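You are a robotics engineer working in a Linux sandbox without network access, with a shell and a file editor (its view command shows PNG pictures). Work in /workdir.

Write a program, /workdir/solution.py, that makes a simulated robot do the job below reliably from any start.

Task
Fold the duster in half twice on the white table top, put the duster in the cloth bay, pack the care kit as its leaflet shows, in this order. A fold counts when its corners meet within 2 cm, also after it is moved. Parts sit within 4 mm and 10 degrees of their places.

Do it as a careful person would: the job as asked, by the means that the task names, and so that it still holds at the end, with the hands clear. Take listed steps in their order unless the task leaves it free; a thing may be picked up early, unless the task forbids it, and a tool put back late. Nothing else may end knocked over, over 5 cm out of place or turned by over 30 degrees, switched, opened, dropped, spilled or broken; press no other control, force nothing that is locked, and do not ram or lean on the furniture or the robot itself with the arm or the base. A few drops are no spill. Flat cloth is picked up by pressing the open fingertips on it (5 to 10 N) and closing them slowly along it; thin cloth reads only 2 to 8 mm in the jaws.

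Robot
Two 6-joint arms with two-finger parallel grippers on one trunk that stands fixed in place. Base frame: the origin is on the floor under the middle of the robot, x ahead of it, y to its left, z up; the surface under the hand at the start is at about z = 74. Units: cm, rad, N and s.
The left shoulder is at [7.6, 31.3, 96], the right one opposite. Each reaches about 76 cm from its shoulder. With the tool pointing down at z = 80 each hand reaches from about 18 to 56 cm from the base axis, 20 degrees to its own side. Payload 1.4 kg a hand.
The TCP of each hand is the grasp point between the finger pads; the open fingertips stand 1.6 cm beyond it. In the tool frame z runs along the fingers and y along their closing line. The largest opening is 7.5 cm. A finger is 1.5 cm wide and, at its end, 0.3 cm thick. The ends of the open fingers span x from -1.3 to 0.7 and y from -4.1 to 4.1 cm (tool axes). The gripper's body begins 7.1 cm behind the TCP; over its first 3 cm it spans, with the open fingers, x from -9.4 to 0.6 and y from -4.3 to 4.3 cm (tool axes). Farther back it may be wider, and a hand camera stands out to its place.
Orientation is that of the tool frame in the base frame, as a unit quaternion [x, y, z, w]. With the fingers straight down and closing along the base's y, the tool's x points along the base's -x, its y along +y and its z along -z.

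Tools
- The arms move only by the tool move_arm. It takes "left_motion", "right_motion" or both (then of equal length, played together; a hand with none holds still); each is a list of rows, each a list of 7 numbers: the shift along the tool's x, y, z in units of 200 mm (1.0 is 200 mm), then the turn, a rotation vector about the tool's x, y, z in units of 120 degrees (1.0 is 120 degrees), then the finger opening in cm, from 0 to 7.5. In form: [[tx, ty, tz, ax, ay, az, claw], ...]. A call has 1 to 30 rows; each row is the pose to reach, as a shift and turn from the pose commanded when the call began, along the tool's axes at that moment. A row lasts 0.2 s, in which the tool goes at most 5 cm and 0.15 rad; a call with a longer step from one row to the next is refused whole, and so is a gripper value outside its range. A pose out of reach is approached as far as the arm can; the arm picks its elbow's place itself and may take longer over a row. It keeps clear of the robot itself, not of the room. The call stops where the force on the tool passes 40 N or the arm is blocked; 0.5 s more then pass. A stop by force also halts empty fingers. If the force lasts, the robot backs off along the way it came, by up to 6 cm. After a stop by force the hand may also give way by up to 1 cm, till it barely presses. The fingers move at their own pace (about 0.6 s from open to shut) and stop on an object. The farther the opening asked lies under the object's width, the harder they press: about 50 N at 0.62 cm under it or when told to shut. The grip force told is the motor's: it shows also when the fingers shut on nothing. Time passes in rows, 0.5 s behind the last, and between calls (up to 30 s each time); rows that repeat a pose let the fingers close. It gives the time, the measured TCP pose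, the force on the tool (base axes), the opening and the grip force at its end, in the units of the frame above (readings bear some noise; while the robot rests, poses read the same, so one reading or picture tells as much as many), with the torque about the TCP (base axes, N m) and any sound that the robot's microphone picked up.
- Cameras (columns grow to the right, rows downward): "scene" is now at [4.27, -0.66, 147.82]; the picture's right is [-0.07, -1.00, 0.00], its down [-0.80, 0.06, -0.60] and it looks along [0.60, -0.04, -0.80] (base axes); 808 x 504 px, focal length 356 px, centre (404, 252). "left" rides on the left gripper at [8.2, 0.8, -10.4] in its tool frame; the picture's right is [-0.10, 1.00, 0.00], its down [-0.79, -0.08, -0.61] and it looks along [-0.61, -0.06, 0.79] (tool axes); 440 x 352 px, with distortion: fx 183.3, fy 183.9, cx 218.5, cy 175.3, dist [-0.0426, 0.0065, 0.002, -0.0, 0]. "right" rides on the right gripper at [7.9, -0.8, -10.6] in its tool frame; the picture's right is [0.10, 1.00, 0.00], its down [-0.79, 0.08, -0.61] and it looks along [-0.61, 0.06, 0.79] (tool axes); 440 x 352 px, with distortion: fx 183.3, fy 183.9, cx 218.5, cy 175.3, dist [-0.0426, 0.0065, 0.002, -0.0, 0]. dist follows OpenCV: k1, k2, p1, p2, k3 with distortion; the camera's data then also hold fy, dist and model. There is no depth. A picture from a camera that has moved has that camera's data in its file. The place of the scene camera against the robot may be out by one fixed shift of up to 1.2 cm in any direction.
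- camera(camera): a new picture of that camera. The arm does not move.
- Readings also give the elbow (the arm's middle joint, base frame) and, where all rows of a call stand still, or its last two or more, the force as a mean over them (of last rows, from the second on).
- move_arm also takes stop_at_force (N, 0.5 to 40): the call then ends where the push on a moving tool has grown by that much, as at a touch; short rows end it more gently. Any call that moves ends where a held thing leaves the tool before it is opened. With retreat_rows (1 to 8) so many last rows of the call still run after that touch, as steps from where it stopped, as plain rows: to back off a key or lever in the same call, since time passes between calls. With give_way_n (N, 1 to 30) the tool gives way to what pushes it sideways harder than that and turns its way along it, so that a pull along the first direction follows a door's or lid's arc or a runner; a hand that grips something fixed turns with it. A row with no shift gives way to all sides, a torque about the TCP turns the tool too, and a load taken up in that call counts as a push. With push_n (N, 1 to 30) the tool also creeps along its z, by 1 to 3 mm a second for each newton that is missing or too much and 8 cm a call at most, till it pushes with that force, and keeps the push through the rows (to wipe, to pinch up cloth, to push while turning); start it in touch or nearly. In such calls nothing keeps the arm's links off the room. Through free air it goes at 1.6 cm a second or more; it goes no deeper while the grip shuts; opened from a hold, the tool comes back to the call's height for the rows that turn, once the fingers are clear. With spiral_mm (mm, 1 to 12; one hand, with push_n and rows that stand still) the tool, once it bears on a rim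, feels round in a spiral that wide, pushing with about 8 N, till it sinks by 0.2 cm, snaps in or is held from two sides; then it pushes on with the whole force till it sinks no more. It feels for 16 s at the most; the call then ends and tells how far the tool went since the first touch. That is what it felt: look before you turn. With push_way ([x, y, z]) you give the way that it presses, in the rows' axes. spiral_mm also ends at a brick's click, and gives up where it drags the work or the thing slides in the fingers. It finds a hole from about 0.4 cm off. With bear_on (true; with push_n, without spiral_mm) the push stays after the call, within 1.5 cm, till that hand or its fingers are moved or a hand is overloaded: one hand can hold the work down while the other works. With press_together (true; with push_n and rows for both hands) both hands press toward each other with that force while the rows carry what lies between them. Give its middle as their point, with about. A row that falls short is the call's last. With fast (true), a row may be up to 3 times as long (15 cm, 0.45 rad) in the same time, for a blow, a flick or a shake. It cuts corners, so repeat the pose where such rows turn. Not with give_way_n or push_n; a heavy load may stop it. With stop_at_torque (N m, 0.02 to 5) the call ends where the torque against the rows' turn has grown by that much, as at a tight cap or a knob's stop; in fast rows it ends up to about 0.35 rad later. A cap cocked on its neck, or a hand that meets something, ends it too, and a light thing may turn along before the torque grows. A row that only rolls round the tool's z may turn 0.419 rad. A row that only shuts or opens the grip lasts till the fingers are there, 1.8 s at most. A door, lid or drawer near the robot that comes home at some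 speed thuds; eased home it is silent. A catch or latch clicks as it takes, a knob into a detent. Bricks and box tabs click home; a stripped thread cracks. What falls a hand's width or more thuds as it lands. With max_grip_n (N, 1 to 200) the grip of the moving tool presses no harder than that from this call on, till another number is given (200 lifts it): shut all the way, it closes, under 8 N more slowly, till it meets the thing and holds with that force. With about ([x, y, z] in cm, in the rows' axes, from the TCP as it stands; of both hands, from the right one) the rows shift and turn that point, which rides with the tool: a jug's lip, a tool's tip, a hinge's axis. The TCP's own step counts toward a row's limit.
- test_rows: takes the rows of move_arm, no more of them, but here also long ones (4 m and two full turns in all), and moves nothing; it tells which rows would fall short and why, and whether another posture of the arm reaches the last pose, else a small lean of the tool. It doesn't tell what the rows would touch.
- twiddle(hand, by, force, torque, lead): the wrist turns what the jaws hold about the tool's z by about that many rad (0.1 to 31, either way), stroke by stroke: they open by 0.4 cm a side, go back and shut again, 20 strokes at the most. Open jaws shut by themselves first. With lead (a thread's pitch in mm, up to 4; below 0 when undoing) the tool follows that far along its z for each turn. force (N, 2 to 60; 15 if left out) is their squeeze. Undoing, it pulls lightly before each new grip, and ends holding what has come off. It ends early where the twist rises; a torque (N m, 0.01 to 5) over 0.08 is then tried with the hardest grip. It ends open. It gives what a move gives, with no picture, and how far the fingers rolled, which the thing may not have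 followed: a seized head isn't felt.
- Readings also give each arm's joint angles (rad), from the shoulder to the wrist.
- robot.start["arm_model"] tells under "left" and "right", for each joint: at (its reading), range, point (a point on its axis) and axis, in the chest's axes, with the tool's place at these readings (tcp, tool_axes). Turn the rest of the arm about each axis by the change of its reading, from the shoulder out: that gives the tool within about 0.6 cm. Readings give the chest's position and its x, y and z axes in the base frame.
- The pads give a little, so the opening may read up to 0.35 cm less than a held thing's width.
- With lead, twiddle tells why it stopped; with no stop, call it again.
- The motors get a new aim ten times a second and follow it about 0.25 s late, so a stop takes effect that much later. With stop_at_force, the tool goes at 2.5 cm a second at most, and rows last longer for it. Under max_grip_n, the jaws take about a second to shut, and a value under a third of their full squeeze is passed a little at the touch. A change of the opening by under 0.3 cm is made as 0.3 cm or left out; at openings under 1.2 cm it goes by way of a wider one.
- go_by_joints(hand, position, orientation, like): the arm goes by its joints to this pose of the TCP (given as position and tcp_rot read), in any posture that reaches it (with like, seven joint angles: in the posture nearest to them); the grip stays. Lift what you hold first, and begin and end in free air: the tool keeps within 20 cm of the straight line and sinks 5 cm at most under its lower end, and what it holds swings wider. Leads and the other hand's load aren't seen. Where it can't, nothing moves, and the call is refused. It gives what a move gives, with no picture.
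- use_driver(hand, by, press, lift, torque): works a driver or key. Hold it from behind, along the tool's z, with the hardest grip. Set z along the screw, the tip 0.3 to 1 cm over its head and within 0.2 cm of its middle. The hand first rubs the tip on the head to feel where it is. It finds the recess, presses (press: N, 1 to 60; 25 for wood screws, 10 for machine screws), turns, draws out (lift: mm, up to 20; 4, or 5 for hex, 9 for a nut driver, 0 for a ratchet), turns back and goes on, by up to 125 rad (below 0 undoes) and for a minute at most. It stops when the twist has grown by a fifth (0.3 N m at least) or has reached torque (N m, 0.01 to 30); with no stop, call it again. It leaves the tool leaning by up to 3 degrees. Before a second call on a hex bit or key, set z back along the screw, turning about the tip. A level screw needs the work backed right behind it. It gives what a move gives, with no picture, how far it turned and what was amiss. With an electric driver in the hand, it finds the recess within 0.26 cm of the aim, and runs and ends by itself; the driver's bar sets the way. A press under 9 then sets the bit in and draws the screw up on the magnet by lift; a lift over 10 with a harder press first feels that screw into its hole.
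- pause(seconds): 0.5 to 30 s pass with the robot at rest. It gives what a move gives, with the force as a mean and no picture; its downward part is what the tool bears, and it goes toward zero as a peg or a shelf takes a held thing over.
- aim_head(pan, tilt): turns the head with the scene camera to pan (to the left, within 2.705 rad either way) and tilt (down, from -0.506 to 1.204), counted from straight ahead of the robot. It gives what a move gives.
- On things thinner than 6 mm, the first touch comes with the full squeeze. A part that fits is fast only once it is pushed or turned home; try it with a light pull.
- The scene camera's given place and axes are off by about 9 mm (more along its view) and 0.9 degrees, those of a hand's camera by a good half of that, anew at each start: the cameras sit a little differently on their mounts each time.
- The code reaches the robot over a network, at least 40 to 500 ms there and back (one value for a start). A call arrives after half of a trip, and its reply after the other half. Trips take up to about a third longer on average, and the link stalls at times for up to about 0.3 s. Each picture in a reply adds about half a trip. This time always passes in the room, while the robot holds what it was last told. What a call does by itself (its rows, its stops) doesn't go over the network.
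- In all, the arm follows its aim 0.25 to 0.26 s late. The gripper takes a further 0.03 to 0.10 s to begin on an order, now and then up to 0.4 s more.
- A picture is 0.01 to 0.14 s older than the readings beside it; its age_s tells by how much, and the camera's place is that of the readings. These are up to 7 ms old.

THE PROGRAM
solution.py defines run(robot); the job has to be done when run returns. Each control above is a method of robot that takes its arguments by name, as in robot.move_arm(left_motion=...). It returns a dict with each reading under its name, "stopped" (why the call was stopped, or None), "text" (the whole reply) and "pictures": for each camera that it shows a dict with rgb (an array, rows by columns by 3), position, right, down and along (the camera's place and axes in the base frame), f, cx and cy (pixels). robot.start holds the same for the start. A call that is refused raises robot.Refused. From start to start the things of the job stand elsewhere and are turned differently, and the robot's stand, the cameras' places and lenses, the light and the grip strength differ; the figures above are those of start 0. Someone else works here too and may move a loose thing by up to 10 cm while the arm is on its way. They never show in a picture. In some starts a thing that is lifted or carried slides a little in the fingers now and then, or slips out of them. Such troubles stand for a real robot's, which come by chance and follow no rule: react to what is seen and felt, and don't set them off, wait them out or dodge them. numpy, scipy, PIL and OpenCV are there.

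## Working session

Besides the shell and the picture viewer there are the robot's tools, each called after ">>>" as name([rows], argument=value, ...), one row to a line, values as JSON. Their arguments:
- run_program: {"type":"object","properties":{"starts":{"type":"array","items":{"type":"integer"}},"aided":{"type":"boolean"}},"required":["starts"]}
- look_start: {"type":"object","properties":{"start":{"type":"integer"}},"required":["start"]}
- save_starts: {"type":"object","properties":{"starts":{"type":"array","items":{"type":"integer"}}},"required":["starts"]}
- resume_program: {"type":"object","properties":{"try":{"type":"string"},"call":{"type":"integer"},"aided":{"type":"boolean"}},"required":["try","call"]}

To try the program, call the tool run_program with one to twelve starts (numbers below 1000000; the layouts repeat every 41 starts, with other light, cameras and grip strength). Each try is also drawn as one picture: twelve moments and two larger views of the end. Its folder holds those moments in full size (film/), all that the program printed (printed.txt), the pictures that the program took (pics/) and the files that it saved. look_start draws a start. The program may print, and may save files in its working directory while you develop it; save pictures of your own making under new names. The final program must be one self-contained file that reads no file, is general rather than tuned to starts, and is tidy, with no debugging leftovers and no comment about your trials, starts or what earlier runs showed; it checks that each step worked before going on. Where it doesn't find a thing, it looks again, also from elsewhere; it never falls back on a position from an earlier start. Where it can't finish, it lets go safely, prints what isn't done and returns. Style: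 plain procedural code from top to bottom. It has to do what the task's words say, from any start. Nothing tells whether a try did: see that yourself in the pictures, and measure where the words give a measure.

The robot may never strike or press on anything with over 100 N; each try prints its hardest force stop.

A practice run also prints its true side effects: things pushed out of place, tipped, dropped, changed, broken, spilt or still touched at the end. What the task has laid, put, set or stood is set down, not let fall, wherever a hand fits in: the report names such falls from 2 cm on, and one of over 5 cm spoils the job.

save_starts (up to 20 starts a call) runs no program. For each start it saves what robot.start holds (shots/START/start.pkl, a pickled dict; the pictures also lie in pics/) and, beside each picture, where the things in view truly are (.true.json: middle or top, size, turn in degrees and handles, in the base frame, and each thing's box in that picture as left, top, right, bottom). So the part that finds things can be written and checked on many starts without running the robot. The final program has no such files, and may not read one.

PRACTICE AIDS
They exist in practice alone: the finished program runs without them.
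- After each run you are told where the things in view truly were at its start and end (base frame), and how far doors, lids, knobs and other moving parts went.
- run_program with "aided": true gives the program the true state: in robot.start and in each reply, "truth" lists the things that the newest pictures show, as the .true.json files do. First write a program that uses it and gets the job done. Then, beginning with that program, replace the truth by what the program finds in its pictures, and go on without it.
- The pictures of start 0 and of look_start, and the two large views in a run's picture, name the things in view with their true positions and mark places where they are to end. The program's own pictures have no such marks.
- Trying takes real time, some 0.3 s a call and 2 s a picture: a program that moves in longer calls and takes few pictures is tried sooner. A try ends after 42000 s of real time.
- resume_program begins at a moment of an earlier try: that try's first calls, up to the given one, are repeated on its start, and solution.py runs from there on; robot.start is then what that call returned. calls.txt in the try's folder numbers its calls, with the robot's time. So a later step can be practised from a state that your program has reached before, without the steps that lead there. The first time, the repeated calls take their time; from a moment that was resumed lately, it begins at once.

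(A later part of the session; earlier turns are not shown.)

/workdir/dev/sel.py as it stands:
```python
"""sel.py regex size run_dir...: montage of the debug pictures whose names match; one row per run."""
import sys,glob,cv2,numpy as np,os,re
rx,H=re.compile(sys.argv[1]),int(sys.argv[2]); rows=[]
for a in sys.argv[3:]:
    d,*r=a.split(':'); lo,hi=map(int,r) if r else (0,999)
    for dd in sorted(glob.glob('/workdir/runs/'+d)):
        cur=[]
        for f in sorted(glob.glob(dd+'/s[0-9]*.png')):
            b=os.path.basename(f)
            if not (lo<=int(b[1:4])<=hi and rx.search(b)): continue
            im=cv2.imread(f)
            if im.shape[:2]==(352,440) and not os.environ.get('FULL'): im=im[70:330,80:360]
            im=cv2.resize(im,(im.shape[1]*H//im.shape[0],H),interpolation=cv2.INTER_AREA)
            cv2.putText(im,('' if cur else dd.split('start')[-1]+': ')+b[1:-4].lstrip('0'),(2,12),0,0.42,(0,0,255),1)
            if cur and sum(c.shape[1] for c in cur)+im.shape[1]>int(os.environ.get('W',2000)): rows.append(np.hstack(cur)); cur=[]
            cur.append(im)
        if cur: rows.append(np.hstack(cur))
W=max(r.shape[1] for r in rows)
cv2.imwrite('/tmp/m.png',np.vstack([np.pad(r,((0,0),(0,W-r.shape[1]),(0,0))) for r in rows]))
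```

>>> run_program(starts=[0,1,2,3,4,5,6,8,9,11,12,13], aided=true)

```text
start 0: the program ran to its end; ended at 1006 s after 520 calls; force stops 0; side effects: none; picture: runs/163_start0/film.png
truly, at the start (base frame, cm): duster middle [44.5, -1.4, 76.1], its own corners [[39.5, -3.5, 74.1], [48.4, -9.6, 74.1], [40.3, -5.3, 78.1], [39.2, 10.0, 74.1]], 23% lying open; white table top top [56.0, -2.0, 74.0], turned -90.0 degrees; cloth bay top [49.5, -34.5, 74.4], turned -90.0 degrees; worktop oil bottle middle [46.2, 33.6, 79.6], turned 90.0 degrees; green beeswax tin middle [58.2, 34.9, 76.3], turned -35.0 degrees; touch up pot middle [26.5, 37.8, 76.9], turned 155.0 degrees; cork block middle [39.4, 33.2, 77.7], turned 136.0 degrees; brown filler stick middle [29.1, 11.7, 77.0], turned -33.0 degrees; white filler stick middle [59.6, 14.7, 77.0], turned 73.0 degrees; black filler stick middle [40.8, 16.8, 77.0], turned -26.0 degrees; yellow filler stick middle [50.0, 24.0, 77.0], turned 122.0 degrees; care kit caddy middle [43.1, -34.5, 75.7], turned -90.0 degrees; folded shorts middle [41.0, 78.8, 76.4], turned -89.0 degrees; folded shorts middle [40.4, 78.0, 74.8], turned -91.0 degrees
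truly, at the end (base frame, cm): duster middle [48.0, -5.4, 75.8], its own corners [[45.0, -6.2, 74.1], [42.1, 0.2, 74.1], [52.3, 6.6, 74.8], [38.8, -12.4, 74.7]], 29% lying open; white table top top [56.0, -2.0, 74.0], turned -90.0 degrees; cloth bay top [49.5, -34.5, 74.4], turned -90.0 degrees; worktop oil bottle middle [46.2, 33.6, 79.6], turned 90.0 degrees; green beeswax tin middle [58.2, 34.9, 76.3], turned -35.0 degrees; touch up pot middle [26.5, 37.8, 76.9], turned 155.0 degrees; cork block middle [39.4, 33.2, 77.7], turned 136.0 degrees; care kit caddy middle [43.1, -34.5, 75.7], turned -90.0 degrees; care kit leaflet middle [75.1, -28.4, 87.3], turned -81.0 degrees

start 1: the program ran to its end; ended at 921 s after 478 calls; force stops 0; side effects: none; picture: runs/163_start1/film.png
truly, at the start (base frame, cm): duster middle [46.8, -9.9, 76.3], its own corners [[42.0, -10.0, 74.1], [47.0, -18.9, 74.1], [41.4, -12.8, 78.1], [45.3, 1.7, 74.1]], 20% lying open; white table top top [56.0, -7.0, 74.0], turned -90.0 degrees; cloth bay top [49.5, -39.5, 74.4], turned -90.0 degrees; worktop oil bottle middle [41.2, 33.7, 79.6], turned 100.0 degrees; green beeswax tin middle [39.8, 13.2, 76.3], turned 169.0 degrees; touch up pot middle [34.1, 33.1, 76.9], turned 22.0 degrees; cork block middle [67.2, 37.2, 77.7], turned -61.0 degrees; brown filler stick middle [35.2, 22.5, 77.0], turned 163.0 degrees; white filler stick middle [25.9, 11.2, 77.0], turned 16.0 degrees; black filler stick middle [52.5, 30.4, 77.0], turned 38.0 degrees; yellow filler stick middle [59.9, 8.6, 77.0], turned -160.0 degrees; care kit caddy middle [43.1, -39.5, 75.7], turned -90.0 degrees
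truly, at the end (base frame, cm): duster middle [52.3, -3.2, 75.3], its own corners [[48.9, -12.1, 76.0], [47.3, -10.6, 74.1], [52.4, 14.8, 74.1], [45.0, 2.5, 74.1]], 32% lying open; white table top top [56.0, -7.0, 74.0], turned -90.0 degrees; worktop oil bottle middle [41.2, 33.7, 79.6], turned 100.0 degrees; green beeswax tin middle [45.2, 43.6, 76.3], turned -148.0 degrees; touch up pot middle [34.1, 33.1, 76.9], turned 22.0 degrees; yellow filler stick middle [27.6, 44.6, 77.0], turned -103.0 degrees; care kit leaflet middle [77.6, -28.9, 87.3], turned -93.0 degrees; care kit caddy middle [43.1, -39.5, 75.7], turned -90.0 degrees

start 2: the program ran to its end; ended at 863 s after 503 calls; force stops 0; side effects: none; picture: runs/163_start2/film.png
truly, at the start (base frame, cm): duster middle [44.5, -6.2, 76.3], its own corners [[39.2, -7.3, 74.1], [45.0, -16.7, 75.5], [38.6, -6.6, 78.0], [44.6, 5.8, 74.6]], 22% lying open; white table top top [61.0, -7.0, 74.0], turned -90.0 degrees; cloth bay top [54.5, -39.5, 74.4], turned -90.0 degrees; worktop oil bottle middle [54.6, 32.1, 79.6], turned -110.0 degrees; green beeswax tin middle [65.1, 9.5, 76.3], turned -67.0 degrees; touch up pot middle [45.0, 12.3, 76.9], turned 78.0 degrees; cork block middle [34.2, 31.3, 77.7], turned -7.0 degrees; brown filler stick middle [34.9, 21.3, 77.0], turned -69.0 degrees; white filler stick middle [70.2, 33.0, 77.0], turned -44.0 degrees; black filler stick middle [35.5, 37.4, 77.0], turned -117.0 degrees; yellow filler stick middle [71.4, 21.4, 77.0], turned -151.0 degrees; care kit caddy middle [48.1, -39.5, 75.7], turned -90.0 degrees; folded shorts middle [46.0, 73.8, 76.4], turned -89.0 degrees; folded shorts middle [45.4, 72.9, 74.8], turned -91.0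 degrees
truly, at the end (base frame, cm): duster middle [53.5, -1.5, 75.0], its own corners [[56.5, 12.5, 74.8], [56.9, -13.7, 74.1], [59.9, -14.3, 74.1], [60.4, 10.1, 75.3]], 36% lying open; white table top top [61.0, -7.0, 74.0], turned -90.0 degrees; worktop oil bottle middle [54.6, 32.1, 79.6], turned -110.0 degrees; cork block middle [34.2, 31.3, 77.7], turned -7.0 degrees; brown filler stick middle [36.6, 45.3, 77.0], turned -63.0 degrees; yellow filler stick middle [71.4, 21.4, 77.0], turned -151.0 degrees; care kit leaflet middle [80.2, -30.7, 87.3], turned -99.0 degrees; care kit caddy middle [48.1, -39.5, 75.7], turned -90.0 degrees

start 3: the program ran to its end; ended at 914 s after 540 calls; force stops 0; side effects: none; picture: runs/163_start3/film.png
truly, at the start (base frame, cm): duster middle [41.4, -12.6, 76.3], its own corners [[35.3, -12.5, 74.1], [38.0, -22.5, 74.1], [36.0, -12.8, 78.3], [43.4, -1.0, 74.1]], 23% lying open; white table top top [51.0, -12.0, 74.0], turned -90.0 degrees; cloth bay top [44.5, -44.5, 74.4], turned -90.0 degrees; worktop oil bottle middle [43.5, 22.1, 79.6], turned 58.0 degrees; green beeswax tin middle [58.4, 14.6, 76.3], turned -46.0 degrees; touch up pot middle [21.3, 33.6, 76.9], turned 46.0 degrees; cork block middle [27.5, 25.6, 77.7], turned -114.0 degrees; brown filler stick middle [71.5, 26.5, 77.0], turned 82.0 degrees; white filler stick middle [46.7, 13.8, 77.0], turned -99.0 degrees; black filler stick middle [62.8, 26.2, 77.0], turned 148.0 degrees; yellow filler stick middle [29.0, 3.0, 77.0], turned -102.0 degrees; folded shorts middle [36.0, 68.8, 76.4], turned -89.0 degrees; folded shorts middle [35.4, 67.9, 74.8], turned -91.0 degrees; care kit caddy middle [38.1, -44.5, 75.7], turned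 -90.0 degrees
truly, at the end (base frame, cm): duster middle [40.7, 3.5, 74.5], its own corners [[46.0, 18.4, 77.1], [47.0, -8.0, 75.5], [28.2, -11.4, 74.9], [34.8, 8.1, 74.3]], 70% lying open; white table top top [51.0, -12.0, 74.0], turned -90.0 degrees; cloth bay top [44.5, -44.5, 74.4], turned -90.0 degrees; worktop oil bottle middle [32.9, 38.3, 79.6], turned 86.0 degrees; green beeswax tin middle [50.1, 34.2, 76.3], turned -24.0 degrees; touch up pot middle [21.3, 33.6, 76.9], turned 46.0 degrees; cork block middle [40.8, 30.1, 77.7], turned -89.0 degrees; brown filler stick middle [71.5, 26.5, 77.0], turned 82.0 degrees; white filler stick middle [42.9, 40.3, 77.0], turned -74.0 degrees; black filler stick middle [62.8, 26.2, 77.0], turned 148.0 degrees; yellow filler stick middle [31.1, 28.0, 77.0], turned -94.0 degrees; care kit caddy middle [38.1, -44.5, 75.7], turned -90.0 degrees; folded shorts middle [36.0, 68.8, 76.4], turned -89.0 degrees; folded shorts middle [35.4, 67.9, 74.8], turned -91.0 degrees

start 4: the program ran to its end; ended at 1104 s after 638 calls; force stops 0; side effects: none; picture: runs/163_start4/film.png
truly, at the start (base frame, cm): duster middle [40.5, -19.1, 76.1], its own corners [[37.0, -22.6, 74.1], [45.7, -28.6, 74.9], [37.5, -24.2, 78.6], [35.1, -7.2, 74.1]], 21% lying open; white table top top [51.0, -17.0, 74.0], turned -90.0 degrees; cloth bay top [44.5, -49.5, 74.4], turned -90.0 degrees; worktop oil bottle middle [32.6, -2.7, 79.6], turned 57.0 degrees; green beeswax tin middle [22.9, -3.2, 76.3], turned 127.0 degrees; touch up pot middle [28.3, 30.3, 76.9], turned 30.0 degrees; cork block middle [47.9, 3.0, 77.7], turned -7.0 degrees; brown filler stick middle [61.2, 21.8, 77.0], turned 145.0 degrees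; white filler stick middle [22.6, 9.9, 77.0], turned 152.0 degrees; black filler stick middle [50.2, 10.1, 77.0], turned 86.0 degrees; yellow filler stick middle [38.6, 20.3, 77.0], turned -48.0 degrees; folded shorts middle [36.0, 63.8, 76.4], turned -89.0 degrees; folded shorts middle [35.4, 62.9, 74.8], turned -91.0 degrees; care kit caddy middle [38.1, -49.5, 75.7], turned -90.0 degrees; level middle [56.5, 70.0, 75.8], turned -84.0 degrees
truly, at the end (base frame, cm): duster middle [49.4, 3.6, 75.4], its own corners [[56.9, -8.1, 75.6], [42.4, -9.5, 74.4], [45.3, 4.7, 74.8], [43.5, 16.7, 74.1]], 31% lying open; white table top top [51.0, -17.0, 74.0], turned -90.0 degrees; worktop oil bottle middle [36.9, 35.2, 79.6], turned 119.0 degrees; green beeswax tin middle [54.7, 29.2, 76.3], turned 81.0 degrees; touch up pot middle [28.3, 30.3, 76.9], turned 30.0 degrees; cork block middle [60.5, 35.1, 77.7], turned 6.0 degrees; brown filler stick middle [30.6, 34.4, 77.0], turned -126.0 degrees; white filler stick middle [47.0, 35.1, 77.0], turned -173.0 degrees; black filler stick middle [34.8, 27.3, 77.0], turned 84.0 degrees; yellow filler stick middle [43.0, 27.0, 77.0], turned -5.0 degrees; care kit leaflet middle [67.3, -46.7, 87.3], turned -90.0 degrees; care kit caddy middle [38.1, -49.5, 75.7], turned -90.0 degrees

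start 5: the program ran to its end; ended at 946 s after 544 calls; force stops 0; side effects: none; picture: runs/163_start5/film.png
truly, at the start (base frame, cm): duster middle [45.0, -14.4, 76.0], its own corners [[39.8, -17.1, 74.1], [48.6, -24.8, 74.1], [41.0, -18.5, 78.3], [42.2, -1.1, 74.1]], 21% lying open; white table top top [56.0, -12.0, 74.0], turned -90.0 degrees; cloth bay top [49.5, -44.5, 74.4], turned -90.0 degrees; worktop oil bottle middle [34.1, 28.6, 79.6], turned 174.0 degrees; green beeswax tin middle [67.2, 16.9, 76.3], turned 47.0 degrees; touch up pot middle [44.4, 13.7, 76.9], turned -108.0 degrees; cork block middle [65.6, 33.7, 77.7], turned 153.0 degrees; brown filler stick middle [40.1, 34.7, 77.0], turned 42.0 degrees; white filler stick middle [31.9, 22.8, 77.0], turned -10.0 degrees; black filler stick middle [41.8, 21.8, 77.0], turned 137.0 degrees; yellow filler stick middle [38.3, 16.8, 77.0], turned 135.0 degrees; folded shorts middle [41.0, 68.8, 76.4], turned -89.0 degrees; folded shorts middle [40.4, 67.9, 74.8], turned -91.0 degrees; care kit caddy middle [43.1, -44.5, 75.7], turned -90.0 degrees
truly, at the end (base frame, cm): duster middle [52.1, -5.4, 75.4], its own corners [[56.2, -10.3, 74.0], [48.0, -8.3, 76.4], [45.2, 7.2, 74.1], [55.1, 6.0, 74.1]], 29% lying open; white table top top [56.0, -12.0, 74.0], turned -90.0 degrees; green beeswax tin middle [67.2, 16.9, 76.3], turned 47.0 degrees; touch up pot middle [47.7, 30.3, 76.9], turned -84.0 degrees; cork block middle [65.6, 33.7, 77.7], turned 153.0 degrees; brown filler stick middle [40.1, 34.7, 77.0], turned 42.0 degrees; white filler stick middle [31.8, 30.1, 77.0], turned 1.0 degrees; black filler stick middle [39.7, 26.1, 77.0], turned 174.0 degrees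; care kit leaflet middle [77.2, -34.1, 87.3], turned -85.0 degrees; care kit caddy middle [43.1, -44.5, 75.7], turned -90.0 degrees

start 6: the program ran to its end; ended at 990 s after 577 calls; force stops 0; side effects: none; picture: runs/163_start6/film.png
truly, at the start (base frame, cm): duster middle [36.2, -2.5, 76.1], its own corners [[32.0, -5.7, 74.1], [41.3, -10.2, 74.1], [33.0, -6.4, 75.9], [27.2, 6.9, 74.1]], 21% lying open; white table top top [51.0, -2.0, 74.0], turned -90.0 degrees; cloth bay top [44.5, -34.5, 74.4], turned -90.0 degrees; worktop oil bottle middle [48.4, 45.8, 79.6], turned 71.0 degrees; green beeswax tin middle [41.7, 27.5, 76.3], turned -25.0 degrees; touch up pot middle [54.2, 21.0, 76.9], turned -137.0 degrees; cork block middle [34.0, 44.9, 77.7], turned 142.0 degrees; brown filler stick middle [37.4, 35.9, 77.0], turned 140.0 degrees; white filler stick middle [55.0, 37.2, 77.0], turned -130.0 degrees; black filler stick middle [25.4, 14.3, 77.0], turned 154.0 degrees; yellow filler stick middle [33.2, 14.3, 77.0], turned 72.0 degrees; care kit caddy middle [38.1, -34.5, 75.7], turned -90.0 degrees
truly, at the end (base frame, cm): duster middle [45.7, 0.1, 74.6], its own corners [[48.5, -20.1, 75.6], [37.5, 2.1, 74.1], [48.4, 20.5, 74.5], [41.1, 2.1, 74.2]], 38% lying open; white table top top [51.0, -2.0, 74.0], turned -90.0 degrees; cloth bay top [45.7, -34.6, 74.4], turned -90.0 degrees; worktop oil bottle middle [48.4, 45.8, 79.6], turned 71.0 degrees; green beeswax tin middle [41.7, 27.5, 76.3], turned -25.0 degrees; touch up pot middle [46.7, 36.5, 76.9], turned -118.0 degrees; cork block middle [34.0, 44.9, 77.7], turned 142.0 degrees; brown filler stick middle [37.4, 35.9, 77.0], turned 140.0 degrees; white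 filler stick middle [55.0, 37.2, 77.0], turned -130.0 degrees; black filler stick middle [28.7, 38.5, 77.0], turned -159.0 degrees; yellow filler stick middle [30.9, 30.4, 77.0], turned 92.0 degrees; care kit caddy middle [39.4, -34.6, 75.7], turned -90.0 degrees; care kit leaflet middle [71.5, -31.3, 87.3], turned -85.0 degrees; folded shorts middle [36.0, 78.8, 76.4], turned -89.0 degrees; folded shorts middle [35.4, 77.9, 74.8], turned -91.0 degrees

start 8: the program ran to its end; ended at 1028 s after 619 calls; force stops 1, the hardest at 48 N; side effects: none; picture: runs/163_start8/film.png
truly, at the start (base frame, cm): duster middle [49.2, -6.9, 76.0], its own corners [[43.6, -7.7, 74.1], [49.0, -16.7, 74.1], [43.5, -7.3, 77.0], [49.8, 6.1, 76.7]], 24% lying open; white table top top [61.0, -12.0, 74.0], turned -90.0 degrees; cloth bay top [54.5, -44.5, 74.4], turned -90.0 degrees; worktop oil bottle middle [38.6, 16.2, 79.6], turned -123.0 degrees; green beeswax tin middle [58.3, 25.1, 76.3], turned 49.0 degrees; touch up pot middle [33.4, 23.2, 76.9], turned -145.0 degrees; cork block middle [40.4, 6.5, 77.7], turned -30.0 degrees; brown filler stick middle [63.8, 35.4, 77.0], turned 155.0 degrees; white filler stick middle [55.9, 15.3, 77.0], turned -65.0 degrees; black filler stick middle [48.6, 5.5, 77.0], turned 94.0 degrees; yellow filler stick middle [29.7, 16.7, 77.0], turned -40.0 degrees; care kit caddy middle [48.1, -44.5, 75.7], turned -90.0 degrees; folded shorts middle [46.0, 68.8, 76.4], turned -89.0 degrees; folded shorts middle [45.4, 67.9, 74.8], turned -91.0 degrees
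truly, at the end (base frame, cm): duster middle [52.6, 5.2, 74.9], its own corners [[57.6, -14.8, 74.3], [54.1, 10.9, 77.2], [41.3, 20.4, 75.5], [56.9, 9.7, 75.0]], 36% lying open; white table top top [61.0, -12.0, 74.0], turned -90.0 degrees; worktop oil bottle middle [36.8, 39.1, 79.6], turned -83.0 degrees; green beeswax tin middle [58.4, 41.0, 76.3], turned 67.0 degrees; cork block middle [32.9, 29.0, 77.7], turned -3.0 degrees; white filler stick middle [54.6, 35.0, 77.0], turned -85.0 degrees; black filler stick middle [48.9, 29.2, 77.0], turned 89.0 degrees; care kit caddy middle [48.1, -44.5, 75.7], turned -90.0 degrees; care kit leaflet middle [81.6, -46.5, 87.3], turned -82.0 degrees

start 9: the program ran to its end; ended at 1049 s after 603 calls; force stops 0; side effects: none; picture: runs/163_start9/film.png
truly, at the start (base frame, cm): duster middle [46.4, -18.3, 76.2], its own corners [[41.6, -18.1, 74.1], [44.7, -27.9, 74.1], [39.1, -16.8, 77.1], [54.7, -7.0, 74.1]], 21% lying open; white table top top [51.0, -17.0, 74.0], turned -90.0 degrees; cloth bay top [44.5, -49.5, 74.4], turned -90.0 degrees; worktop oil bottle middle [61.0, 15.2, 79.6], turned 125.0 degrees; green beeswax tin middle [61.8, 27.5, 76.3], turned -39.0 degrees; touch up pot middle [48.6, 19.8, 76.9], turned 40.0 degrees; cork block middle [43.2, 5.3, 77.7], turned 29.0 degrees; brown filler stick middle [38.8, 16.2, 77.0], turned -14.0 degrees; white filler stick middle [54.3, 7.5, 77.0], turned 112.0 degrees; black filler stick middle [33.5, 22.1, 77.0], turned -97.0 degrees; yellow filler stick middle [37.0, -0.3, 77.0], turned 32.0 degrees; folded shorts middle [36.0, 63.8, 76.4], turned -89.0 degrees; folded shorts middle [35.4, 62.9, 74.8], turned -91.0 degrees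; care kit caddy middle [38.1, -49.5, 75.7], turned -90.0 degrees; level middle [56.5, 70.0, 75.8], turned -84.0 degrees
truly, at the end (base frame, cm): duster middle [49.7, 2.7, 74.6], its own corners [[34.3, 14.4, 74.1], [51.6, 10.3, 74.8], [49.2, -12.3, 74.8], [51.7, 8.5, 74.2]], 37% lying open; white table top top [51.0, -17.0, 74.0], turned -90.0 degrees; cloth bay top [44.5, -49.5, 74.4], turned -90.0 degrees; worktop oil bottle middle [33.4, 35.1, 79.6], turned 151.0 degrees; green beeswax tin middle [61.8, 27.5, 76.3], turned -39.0 degrees; cork block middle [50.8, 27.3, 77.7], turned 87.0 degrees; white filler stick middle [26.6, 33.3, 77.0], turned 143.0 degrees; black filler stick middle [28.8, 27.5, 77.0], turned -96.0 degrees; yellow filler stick middle [36.8, 25.4, 77.0], turned 82.0 degrees; care kit leaflet middle [71.8, -51.1, 87.3], turned -92.0 degrees; care kit caddy middle [38.1, -49.5, 75.7], turned -90.0 degrees

start 11: the program ran to its end; ended at 1029 s after 565 calls; force stops 0; side effects: none; picture: runs/163_start11/film.png
truly, at the start (base frame, cm): duster middle [52.4, -10.5, 76.5], its own corners [[47.9, -13.5, 74.1], [56.0, -19.0, 74.1], [47.2, -16.3, 78.2], [48.5, 1.3, 74.1]], 22% lying open; white table top top [56.0, -12.0, 74.0], turned -90.0 degrees; cloth bay top [49.5, -44.5, 74.4], turned -90.0 degrees; worktop oil bottle middle [30.3, 18.4, 79.6], turned 161.0 degrees; green beeswax tin middle [56.3, 16.6, 76.3], turned 119.0 degrees; touch up pot middle [37.6, 0.8, 76.9], turned 123.0 degrees; cork block middle [27.1, 9.8, 77.7], turned 121.0 degrees; brown filler stick middle [44.5, 14.9, 77.0], turned -80.0 degrees; white filler stick middle [51.9, 28.7, 77.0], turned 129.0 degrees; black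 filler stick middle [38.8, 24.9, 77.0], turned -58.0 degrees; yellow filler stick middle [68.0, 16.4, 77.0], turned -164.0 degrees; care kit caddy middle [43.1, -44.5, 75.7], turned -90.0 degrees; folded shorts middle [41.0, 68.8, 76.4], turned -89.0 degrees; folded shorts middle [40.4, 67.9, 74.8], turned -91.0 degrees
truly, at the end (base frame, cm): duster middle [47.6, -2.8, 74.5], its own corners [[35.5, -17.6, 75.0], [55.4, -15.1, 74.4], [52.4, 11.8, 76.4], [38.6, 10.7, 74.3]], 73% lying open; white table top top [56.0, -12.0, 74.0], turned -90.0 degrees; worktop oil bottle middle [34.0, 38.3, 79.6], turned -155.0 degrees; brown filler stick middle [30.0, 30.3, 77.0], turned -88.0 degrees; white filler stick middle [51.9, 28.7, 77.0], turned 129.0 degrees; black filler stick middle [38.8, 24.9, 77.0], turned -58.0 degrees; yellow filler stick middle [68.0, 16.4, 77.0], turned -164.0 degrees; care kit leaflet middle [75.3, -36.4, 87.3], turned -90.0 degrees; care kit caddy middle [43.1, -44.5, 75.7], turned -90.0 degrees

start 12: the program ran to its end; ended at 1122 s after 560 calls; force stops 0; side effects: none; picture: runs/163_start12/film.png
truly, at the start (base frame, cm): duster middle [42.4, -13.5, 76.0], its own corners [[37.6, -16.2, 74.3], [45.8, -22.8, 74.1], [36.9, -16.3, 74.4], [36.5, -2.3, 74.1]], 23% lying open; white table top top [51.0, -17.0, 74.0], turned -90.0 degrees; cloth bay top [44.5, -49.5, 74.4], turned -90.0 degrees; worktop oil bottle middle [61.1, 29.4, 79.6], turned -97.0 degrees; green beeswax tin middle [41.2, 16.0, 76.3], turned 34.0 degrees; touch up pot middle [28.5, 17.6, 76.9], turned 148.0 degrees; cork block middle [29.4, -2.3, 77.7], turned 172.0 degrees; brown filler stick middle [60.0, 19.8, 77.0], turned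 -166.0 degrees; white filler stick middle [21.5, 10.1, 77.0], turned -27.0 degrees; black filler stick middle [53.8, 19.3, 77.0], turned -145.0 degrees; yellow filler stick middle [27.7, 22.5, 77.0], turned 180.0 degrees; care kit caddy middle [38.1, -49.5, 75.7], turned -90.0 degrees; folded shorts middle [36.0, 63.8, 76.4], turned -89.0 degrees; folded shorts middle [35.4, 62.9, 74.8], turned -91.0 degrees; care kit leaflet middle [69.9, -46.5, 87.3], turned -94.0 degrees
truly, at the end (base frame, cm): duster middle [52.3, -2.6, 75.6], its own corners [[49.8, -7.4, 74.1], [54.6, -12.2, 74.4], [44.1, -0.5, 74.1], [53.1, 14.7, 74.9]], 25% lying open; white table top top [51.0, -17.0, 74.0], turned -90.0 degrees; cloth bay top [44.5, -49.5, 74.4], turned -90.0 degrees; worktop oil bottle middle [61.1, 29.3, 79.6], turned -97.0 degrees; green beeswax tin middle [26.8, 27.8, 76.3], turned 50.0 degrees; touch up pot middle [36.5, 27.9, 76.9], turned 172.0 degrees; brown filler stick middle [43.9, 26.0, 77.0], turned 175.0 degrees; black filler stick middle [26.5, 35.9, 77.0], turned -74.0 degrees; care kit caddy middle [38.1, -49.5, 75.7], turned -90.0 degrees

start 13: the program ran to its end; ended at 929 s after 550 calls; force stops 0; side effects: none; picture: runs/163_start13/film.png
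truly, at the start (base frame, cm): duster middle [40.3, -5.9, 76.1], its own corners [[36.4, -9.4, 74.1], [45.4, -14.4, 74.1], [36.1, -11.2, 77.9], [33.3, 4.3, 74.1]], 22% lying open; white table top top [56.0, -7.0, 74.0], turned -90.0 degrees; cloth bay top [49.5, -39.5, 74.4], turned -90.0 degrees; worktop oil bottle middle [68.9, 29.8, 79.6], turned -76.0 degrees; green beeswax tin middle [40.9, 44.3, 76.3], turned 132.0 degrees; touch up pot middle [67.2, 3.7, 76.9], turned -157.0 degrees; cork block middle [40.9, 20.5, 77.7], turned 104.0 degrees; brown filler stick middle [60.2, 23.1, 77.0], turned 45.0 degrees; white filler stick middle [30.2, 6.6, 77.0], turned 34.0 degrees; black filler stick middle [46.2, 13.8, 77.0], turned 19.0 degrees; yellow filler stick middle [64.4, 13.8, 77.0], turned 48.0 degrees; care kit caddy middle [43.1, -39.5, 75.7], turned -90.0 degrees; folded shorts middle [41.0, 73.8, 76.4], turned -89.0 degrees; folded shorts middle [40.4, 72.9, 74.8], turned -91.0 degrees
truly, at the end (base frame, cm): duster middle [50.7, -5.3, 75.1], its own corners [[52.3, -15.2, 75.2], [34.7, -12.8, 74.2], [53.6, -14.9, 76.9], [50.3, 8.2, 77.2]], 34% lying open; white table top top [56.0, -7.0, 74.0], turned -90.0 degrees; worktop oil bottle middle [68.9, 29.8, 79.6], turned -76.0 degrees; green beeswax tin middle [40.9, 44.3, 76.3], turned 132.0 degrees; touch up pot middle [67.2, 3.7, 76.9], turned -157.0 degrees; cork block middle [34.0, 29.0, 77.7], turned 88.0 degrees; black filler stick middle [28.0, 45.4, 77.0], turned 35.0 degrees; care kit caddy middle [43.1, -39.5, 75.7], turned -90.0 degrees; care kit leaflet middle [74.8, -40.0, 87.3], turned -96.0 degrees
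```

```bash
cd /workdir/dev; python3 s2.py '163*'; for d in ../runs/163*; do grep -E 'TENT (crease|raised|up)|PATTED|DOWN left' $d/log.txt | cut -c1-150 | sed "s/^/${d##*start} /"; done
```

```text
0: 10=23 T ?!+A ?! 20=31 T 25=21 T ?! 33=31 T ?!+A ?! 43=53 T ?!+A ?! 53=59 N 57=39 T ?!+A ?!
1: 10=20 T ?!+A ?! 20=44 T ?!+A ?! 30=69 N ?! 34=64 T ?!+A ?! 44=28 T ?! 52=35 T ?!+A ?!
2: 8=22 T 13=26 T ?! 21=23 T ?!+A ?! 31=55 N ?! 35=68 T ?! lost:lay_out 40=34 T ?!+A ?! 50=73 N ?! 54=81 E f FOLDED@817 (-0.9 -1.3 0.1) (1.3 -2.0 1.2) 73=51 rej(1.6 2.7 29.4) unf ?!
3: 12=23 T ?!+A ?! 22=50 T ?!+A ?! 32=55 T ?!+A ?! 42=79 N ?! 46=55 T ?!+A ?! 56=67 N ?! 60=64 E lost:lay_out
4: 15=21 T ?!+A ?! 25=44 T ?!+A ?! 35=66 N ?! 39=53 T ?!+A ?! 49=70 N ?! 53=51 T ?! 61=40 T ?!+A ?!
5: 12=21 T ?!+A ?! 22=46 T ?!+A ?! 32=71 E f FOLDED@543 (-0.8 -0.1 0.1) (2.0 0.5 0.2) 51=51 rej(0.8 2.0 29.2) unf ?! 56=41 T ?!+A ?! 66=63 N ?! 70=72 T ?!+A ?!
6: 8=21 T ?!+A ?! 18=45 T lost:lay_out 23=37 T ?!+A ?! 33=61 N ?! 37=84 T ?!+A ?! 47=31 T ?! 55=31 T ?!
8: 16=25 T ?!+A ?! 26=52 T ?!+A ?! 36=77 E f FOLDED@537 (-1.3 0.3 0.7) (-1.4 -0.1 0.1) 54=50 arm! 55=51 TURNED(1.5 1.5) force! REL 13.2 75=26 PACKET(13.2) 82=25 rej(1.4 2.6 13.2) T ?!+A ?! 92=46 T ?! 100=33 T ?!+A ?!
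9: 16=21 T ?!+A ?! 26=46 T ?!+A ?! 36=43 T ?!+A ?! 46=74 E f FOLDED@711 (-0.4 1.4 0.2) (-3.2 2.3 0.9) 64=51 rej(1.5 4.0 29.2) unf ?! 69=37 T ?!+A ?! 79=40 T+A ?!
11: 12=22 T ?! 20=27 T ?!+A ?! 30=64 N ?! 34=80 E f FOLDED@598 (5.1 1.0 0.1) (0.0 0.9 1.9) 54=43 rej(2.1 5.2 28.5) unf ?! 59=42 T ?! 67=30 T ?! 75=28 T ?!+A ?!
12: 16=23 T ?!+A ?! 26=37 T ?! 34=62 N ?! 38=63 T ?! 46=31 T ?!+A ?! 56=25 T ?!
13: 12=22 T ?!+A ?! 22=44 T ?!+A ?! 32=55 T ?! 40=37 T ?!+A ?! 50=24 T ?!+A body! 60=55 T ?!+A ?!
11  572.9 DOWN left tip-far [-2.73 -1.61] [[3.1, 1.2, -1.0], [-0.7, -1.4, -0.9]]
2  795.4 DOWN left tip-far [-2.66 -1.15] [[3.3, 0.9, -0.9], [-0.0, -0.4, -0.1]]
5  518.8 DOWN left tip-far [-2.47 -1.09] [[2.6, 0.6, 0.0], [0.7, 0.8, 1.1]]
8  514.8 DOWN left tip-far [-2.25 -1.25] [[2.5, 1.5, -0.3], [0.6, 1.6, 0.7]]
8  597.0 TENT crease top/bottom [[-1.4, -0.8, 0.3], [-1.2, -2.1, 0.1]] tipz 0.78 K [3.4 9.4 2.4] F 0.5 5.79 0.2 far [59.4  4.3 74.1]
8  599.3 TENT raised top/bottom [[1.2, -2.0, 3.8], [0.1, -2.4, 2.7]] tipz 0.78 K [8.7 6.5 5.6] F 0.5 5.79 0.2 far [59.4  4.3 74.1]
8  604.0 TENT up top/bottom [[3.4, 3.4, 7.3], [-0.1, -0.5, 8.2]] tipz 6.99 K [ 0.2 12.   7. ] F -0.1 0.13 0.2 far [57.4  5.2 74.1]
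8  618.8 DOWN left tip-far [-3.35 -0.58] [[2.6, -0.8, -1.2], [3.6, 1.2, -1.3], [0.7, 0.4, 0.8]]
8  645.1 PATTED (-0.8 -2.4 0.1) (-8.6 -10.0 0.1) (-2.2 -1.8 0.2) max 13.2
9  686.0 DOWN left tip-far [-2.27 -1.7 ] [[0.4, 0.1, 0.5], [1.0, 0.2, -0.8]]
```

```bash
cd /workdir/dev; grep -h PLAY ../runs/163*/log.txt | cut -c8-200 | sed 's/[0-9.]\+/N/g' | sort | uniq -c | sort -rn | head; grep -vE 'bear|corner ' ../runs/163_start3/log.txt | sed -n '/loop/,$p' | cut -c1-210 | head -60; python3 s2.py '125*'; python3 s2.py '124*'
```

```text
     92    PLAY None ['left hand out of reach, approached as far as the arm can: row N (row N: joint N at its end (N is at the shoulder); short by N cm and N rad)', 'right hand out of reach, approa
     22    PLAY stopped in row N (right hand): the held thing left the tool; the commanded pose is now the measured one []
     19    PLAY stopped in row N (left hand): the held thing left the tool; the commanded pose is now the measured one []
     15    PLAY None ['left hand out of reach, approached as far as the arm can: row N (row N: joint N at its end (N is at the shoulder); short by N cm and N rad)']
     14    PLAY None ["left hand out of reach, approached as far as the arm can: row N (row N: the arm can't take that pose from this posture; short by N cm and N rad)"]
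     10    PLAY None ['right hand out of reach, approached as far as the arm can: row N (row N: joint N at its end (N is at the shoulder); short by N cm and N rad)']
      6    PLAY None ["right hand out of reach, approached as far as the arm can: row N (row N: the arm can't take that pose from this posture; short by N cm and N rad)"]
      1    PLAY stopped in row N (left hand): the force on the tool passed its limit at N N (the readings are from after the stop); the commanded pose is now the measured one []
      1    PLAY stopped in row N (left hand): the arm was blocked (arm near the other arm); the commanded pose is now the measured one []
      1    PLAY None ["left hand out of reach, approached as far as the arm can: row N (row N: the arm would meet the robot's body; short by N cm and N rad)"]
 163.7 top 12 loop ([[35.3, -12.5, 74.1], [38.0, -22.5, 74.1], [36.0, -12.8, 78.3], [43.4, -1.0, 74.1]], 0.23, 80.3) area 194 [10.4, 10.8, 14.5, 14.1, 4.3, 22.2]
 163.7 top 13 trail ([[35.3, -12.5, 74.1], [38.0, -22.5, 74.1], [36.0, -12.8, 78.3], [43.4, -1.0, 74.1]], 0.23, 80.3) area 194 [10.4, 10.8, 14.5, 14.1, 4.3, 22.2]
 163.7 TRAIL
 188.1    pinch left [44.58 -4.44] open 4.6 down [ 0.12 -0.    0.33] got [ 0.41 -0.35  0.41] gap 0.22 (3, [1.0, 3.3, -1.3])
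 193.0 HANG before 1 below [22.3 23.7 10.7 12.3] [9.3, 15.2, 4.5, 12.3, 12.0, 14.9]
 197.4 HANG after 1 below [23.1 24.3 10.6 12.3] [7.1, 15.2, 4.0, 12.7, 12.9, 14.3]
 201.5 top 16 tail ([[27.6, -2.7, 74.1], [37.8, -9.3, 74.1], [28.3, 9.3, 74.1], [35.3, 6.1, 74.1]], 0.29, 79.1) area 247 [12.1, 20.9, 7.7, 11.7, 12.0, 15.6]
 229.2    pinch right [38.34 -5.66] open 5.2 down [-0.1  -0.06 -0.  ] got [-0.84 -0.02  0.08] gap 0.22 (1, [0.5, -2.6, -0.1])
 238.5 taut at 28.4 0.22 0.22
 238.5 HANG before 2 below [22.2  0.4 10.  12.9] [26.0, 27.2, 6.4, 19.7, 16.9, 33.4]
 239.6    PLAY None ['left hand out of reach, approached as far as the arm can: row 1 (row 1: joint 4 at its end (1 is at the shoulder); short by 1.2 cm and 0.0 rad)', 'right hand out of reach, approached as fa
 239.6 HANG after 2 below [21.1 -0.2  9.8 12.7] [25.7, 27.0, 6.4, 20.8, 17.5, 32.7]
 258.1 top 19 apex ([[36.9, -5.2, 74.1], [54.0, -19.7, 76.0], [50.2, 6.1, 74.1], [48.5, 11.2, 74.6]], 0.44, 78.3) area 385 [22.5, 26.1, 5.4, 20.1, 17.5, 31.4]
 258.1 APEX [40.28 -4.39]
 284.0    pinch left [40.28 -4.39] open 5.2 down [-0.32  0.33  0.1 ] got [-0.    0.01  0.08] gap 0.22 (0, [-2.4, -0.4, 0.1])
 293.6 taut at 22.7 0.22 0.22
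 293.6 HANG before 2 below [-0.3  1.8 20.7 24. ] [27.3, 24.8, 12.9, 24.3, 24.6, 34.5]
 294.8    PLAY None ['left hand out of reach, approached as far as the arm can: row 1 (row 1: joint 4 at its end (1 is at the shoulder); short by 1.9 cm and 0.0 rad)', 'right hand out of reach, approached as fa
 294.8 HANG after 2 below [-0.4  1.8 20.4 24.4] [27.1, 24.5, 13.5, 24.9, 25.7, 33.6]
 313.2 top 22 loop ([[52.8, 11.1, 74.1], [55.6, -15.6, 74.1], [39.4, -2.6, 74.1], [32.7, 1.1, 76.6]], 0.5, 77.5) area 407 [26.8, 20.8, 8.1, 22.6, 19.2, 28.5]
 313.2 top 23 trail ([[52.8, 11.1, 74.1], [55.6, -15.6, 74.1], [39.4, -2.6, 74.1], [32.7, 1.1, 76.6]], 0.5, 77.5) area 407 [26.8, 20.8, 8.1, 22.6, 19.2, 28.5]
 313.2 TRAIL
 337.5    pinch left [37.9  2.2] open 4.6 down [-0.28  0.32  0.25] got [-0.53 -0.06  0.28] gap 0.3 (3, [-0.7, -2.4, -0.3])
 341.6 HANG before 1 below [14.3 27.9 22.6 -0.1] [21.7, 11.2, 22.9, 16.3, 12.9, 29.7]
 344.3    PLAY None ["left hand out of reach, approached as far as the arm can: row 9 (row 9: the arm can't take that pose from this posture; short by 0.8 cm and 0.0 rad)"]
 344.3 HANG after 1 below [13.4 29.5 22.6 -0.5] [21.5, 10.5, 23.2, 17.8, 13.2, 30.7]
 348.4 top 26 tail ([[34.1, 5.1, 74.1], [33.7, -13.6, 75.1], [28.3, -1.2, 76.0], [37.0, 13.8, 76.1]], 0.4, 78.0) area 336 [18.7, 13.6, 17.3, 9.4, 8.8, 27.6]
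 367.5    pinch right [ 34.64 -10.58] open 5.2 down [-0.14 -0.37 -0.12] got [ 0.01 -0.32 -0.11] gap 0.15 (1, [0.1, -0.1, 3.1])
 375.0 taut at 32.7 0.3 0.15
 375.0 HANG before 2 below [14.9 -3.1 16.2 -0.2] [28.3, 27.7, 20.0, 19.5, 7.4, 31.4]
 376.1    PLAY None ['right hand out of reach, approached as far as the arm can: row 1 (row 1: joint 4 at its end (1 is at the shoulder); short by 0.8 cm and 0.0 rad)']
 376.1 HANG after 2 below [14.3 -2.7 16.4 -0.1] [28.4, 27.6, 20.0, 19.1, 8.1, 31.3]
 398.6 top 29 apex ([[41.4, 5.2, 74.1], [47.3, -18.5, 79.3], [30.4, 0.2, 74.3], [48.7, 19.7, 74.1]], 0.53, 79.3) area 455 [25.0, 25.7, 26.7, 16.2, 12.1, 38.6]
 398.6 APEX [33.9   0.35]
 419.3    pinch left [33.9   0.35] open 5.2 down [-0.16  0.41  0.06] got [ 0.2  -0.01  0.01] gap 0.22 (2, [-1.0, -0.2, 1.7])
 426.4 taut at 23.6 0.22 0.15
 426.4 HANG before 2 below [23.3 -2.4 -1.8 21.1] [26.2, 23.9, 23.0, 23.0, 34.4, 33.4]
 427.4    PLAY None ['left hand out of reach, approached as far as the arm can: row 1 (row 1: joint 4 at its end (1 is at the shoulder); short by 3.7 cm and 0.0 rad)', 'right hand out of reach, approached as fa
 427.4 HANG after 2 below [22.  -3.4 -1.8 20.8] [26.8, 24.0, 22.9, 23.9, 34.2, 34.5]
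 457.6 top 32 loop ([[35.9, -12.9, 74.1], [52.7, -13.2, 78.1], [54.1, 11.1, 75.7], [37.8, 11.5, 74.4]], 0.55, 78.1) area 458 [17.3, 24.5, 16.4, 24.5, 30.2, 29.1]
 457.6 top 33 trail ([[35.9, -12.9, 74.1], [52.7, -13.2, 78.1], [54.1, 11.1, 75.7], [37.8, 11.5, 74.4]], 0.55, 78.1) area 458 [17.3, 24.5, 16.4, 24.5, 30.2, 29.1]
 457.6 TRAIL
 481.0    pinch right [55.02 -9.6 ] open 4.6 down [-0.14 -0.1   0.04] got [-0.02 -0.31  0.15] gap 0.22 (1, [-0.9, -1.7, -0.7])
 487.6 HANG before 1 below [20.6  1.2 20.4 30.5] [19.5, 19.7, 12.3, 11.2, 2.5, 29.9]
 490.9    PLAY None ['right hand out of reach, approached as far as the arm can: row 10 (row 10: joint 3 at its end (1 is at the shoulder); short by 3.3 cm and 0.0 rad)']
 490.9 HANG after 1 below [20.4  1.2 20.5 30.7] [19.5, 20.2, 11.9, 11.0, 2.9, 30.0]
 495.0 top 36 tail ([[32.0, -5.4, 75.1], [38.2, -20.7, 75.0], [31.8, -11.8, 74.1], [32.1, 4.8, 75.3]], 0.26, 79.7) area 216 [16.5, 11.0, 16.6, 10.2, 6.5, 26.2]
 527.9    pinch left [34.71  2.67] open 5.2 down [-0.3   0.31  0.04] got [-0.37 -0.2   0.04] gap 0.18 (3, [-1.2, 1.6, 1.1])
 537.2 taut at 28.7 0.18 0.22
 537.2 HANG before 2 below [15.7  1.7 14.7 -1. ] [17.9, 17.0, 26.8, 25.6, 7.0, 30.6]
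 538.4    PLAY None ['right hand out of reach, approached as far as the arm can: row 1 (row 1: joint 4 at its end (1 is at the shoulder); short by 0.5 cm and 0.0 rad)']
 538.4 HANG after 2 below [15.7  1.6 14.7 -1. ] [17.7, 16.5, 26.3, 26.0, 5.4, 30.5]
 556.9 top 39 apex ([[41.6, 0.4, 74.1], [54.2, -20.9, 74.1], [37.0, -3.7, 76.3], [53.3, 15.9, 77.6]], 0.4, 77.6) area 346 [24.7, 24.4, 25.5, 19.7, 6.5, 37.0]
 556.9 APEX [40.74 -3.36]
 584.7    pinch right [40.74 -3.36] open 5.2 down [-0.09 -0.22  0.04] got [0.04 0.45 0.04] gap 0.22 (2, [-3.4, -0.5, 0.5])
 592.3 taut at 22.4 0.18 0.22
 592.3 HANG before 2 below [27.4 23.4 -0.  -1.1] [24.5, 23.5, 28.0, 28.8, 36.6, 37.2]
 593.5    PLAY None ['left hand out of reach, approached as far as the arm can: row 1 (row 1: joint 4 at its end (1 is at the shoulder); short by 4.0 cm and 0.0 rad)', 'right hand out of reach, approached as fa
 593.5 HANG after 2 below [26.8 21.7 -1.4 -1.1] [24.0, 23.6, 28.1, 28.7, 36.9, 36.6]
 612.1 top 42 loop ([[26.4, 7.1, 74.1], [36.4, -19.4, 74.5], [51.2, -16.4, 75.8], [55.2, 11.8, 74.1]], 0.79, 76.7) area 659 [28.3, 15.2, 28.5, 29.2, 34.2, 36.4]
0: 10=23 T 13=30 T 16=50 19=66 E 23=93 26=66 N 28=63 31=57 N 33=35 T 36=23 T 39=23 T 42=27 T 45=39 N
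1: 10=20 T 13=50 ?! 16=79 E 20=99 23=70 E 27=87 N 29=62 E 33=86 E f FOLDED@627 (0.9 -2.4 0.0) (-0.4 -0.3 1.7) 45=50 rej(1.8 2.6 29.6) unf 48=41 51=40 54=41 57=41 N 59=25 T
2: 8=22 T 11=32 T 14=41 T 17=37 20=41 23=43 N 25=31 T 28=25 T 31=19 T 34=20 T 37=44 40=77 T
3: 12=23 T 15=32 18=40 21=45 T 24=66 E 28=95 E f FOLDED@534 (-1.5 -1.0 1.4) (0.2 0.4 0.1) 40=49 rej(0.5 2.3 28.3) unf 43=39 N 45=61 E 49=96 E f FOLDED@748 (-1.6 -0.5 2.1) (0.4 -0.7 0.3) 61=51 rej(0.9 2.7 29.0) unf 64=87 E 68=82 E f FOLDED@906 (0.6 -1.5 2.4) (0.1 -1.0 0.1) 80=51 rej(1.0 2.9 29.8) unf
4: 15=21 T 18=35 arm! 21=75 24=69 E 28=94 N 30=69 body! 33=65 N 35=45 T 38=41 T 41=38 N 43=32 arm! lost:take_up 46=34 T lost:by_point
5: 12=21 T 15=54 18=71 E 22=76 25=64 N 27=45 T 30=47 N 32=38 35=35 N 37=39 T 40=23 T 43=38
8: 16=25 T 19=37 N 21=23 T 24=43 27=70 arm! lost:turn_out 30=38 N 32=39 N 34=44 37=49 N 39=43 T 42=46 N 44=40 T
9: 16=21 T 19=47 22=76 E 26=85 N 28=48 T 31=41 N 33=41 T 36=41 N 38=39 T 41=40 N 43=62 T
14: 8=22 T 11=31 T 14=46 17=66 E f FOLDED@380 (2.3 -0.9 0.0) (-3.2 -0.9 1.2) 29=48 rej(2.4 3.6 28.5) unf 32=87 35=77 E 39=86 42=70 N 44=56 T 47=38 T 50=34 N
15: 12=21 T 15=25 T 18=36 N 20=33 T 23=42 N 25=44 T 28=40 T 31=42 N 33=34 T 36=44 T 39=34 N
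18: 8=24 T 11=24 T 14=38 T 17=38 T 20=41 T 23=33 arm! 26=81 N 28=57 T 31=42 N 33=41 T 36=40 T 39=27 T
19: 12=21 T 15=35 T 18=60 21=70 N 23=50 26=57 29=71 E f FOLDED@566 (-0.3 0.1 1.7) (1.9 -2.0 0.7) 41=51 rej(1.7 2.8 29.2) unf 44=80 E f FOLDED@660 (-0.1 -0.0 0.0) (-0.7 1.7 0.1) 56=51 REL 8.9 63=27 PACKET(8.9) 70=27 rej(0.1 5.5 8.9) T 73=48 76=46 N 78=48 T
1: 11=20 T 14=30 T 17=42 body! 20=42 N 22=28 T 25=26 T 28=54 31=81 E 35=73 T 38=34 T
2: 9=22 T 12=43 T 15=28 T 18=50 21=64 24=72 27=75 E f f f 37=83 E 41=86 44=77 E 48=98 E 52=98 E 56=97 E
3: 10=23 T 13=32 T 16=35 N 18=42 21=49 N 23=71 E 27=87 E f f f 37=86 E f FOLDED@633 (-1.2 -0.6 2.0) (-0.3 -0.0 0.9) 49=51 body! REL 14.0 58=26 68=25 BAY(11.4)@754 71=25 T 74=50
4: 15=21 T 18=44 21=79 E f f f 31=65 N 33=70 E 37=81 N 39=66 body! 42=49 arm! 45=59 N 47=63 arm! 50=75 E
5: 10=21 T 13=42 16=55 N 18=60 T 21=37 24=67 E 28=89 E f f f 38=88 E 42=98 E f f f 52=88 E 56=98 E f f f
6: 11=21 T 14=45 body! 17=53 20=55 23=57 26=83 body! 29=71 N 31=49 T 34=45 N 36=33 T body! lost:by_point 39=42 T
8: 17=25 T 20=50 23=76 E 27=66 N 29=65 E 33=86 E 37=88 E f f f 47=90 E 51=88 E 55=89 E 59=88 E 63=86 E
9: 17=21 T 20=23 T 23=44 26=37 29=38 32=51 N 34=50 37=56 N 39=46 42=67 E 46=83 E 50=88 E 54=87 E 58=89 N
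14: 9=22 T 12=31 N 14=61 E 18=96 E 22=88 E f FOLDED@434 (-1.4 0.1 2.6) (-0.2 -0.2 1.1) 34=52 REL 6.7 41=27 51=26 BAY(6.0)@551 54=26 T 57=28 T 60=25 T 63=31 T
15: 12=21 T 15=33 T 18=49 21=68 N 23=81 E f f f 33=96 E 37=98 E f f f 47=99 E f f f FOLDED@726 (-2.4 -1.2 1.0) (0.6 0.7 1.1) 63=52 lost: 64=52 lost: 65=52 lost: 66=52 lost: 67=52 rej(1.4 2.8 29.2) 70=31 T 73=50 N
18: 8=24 T 11=32 T 14=24 T 17=31 T 20=35 T 23=53 26=76 29=82 32=62 E 36=95 E 40=73 N 42=63 arm!
19: 14=21 T 17=55 20=88 23=61 E 27=83 E f FOLDED@451 (-0.1 -0.7 1.5) (0.0 -0.1 0.0) 39=51 body! lost:second_fold 43=52 lost: 44=52 lost: 45=52 lost:second_fold 47=52 rej(0.2 1.7 29.4) Et 51=36 N 53=46 T 56=33 T 59=26 T 62=38 N
```

```bash
cd /workdir/dev; W=2000 python3 sel.py '_T(trail|tail|apex|ends|edge)' 125 '163_start3' '163_start4' '163_start6' '163_start13' '163_start1' '163_start12' '163_start0'
```

```text
(no output)
```

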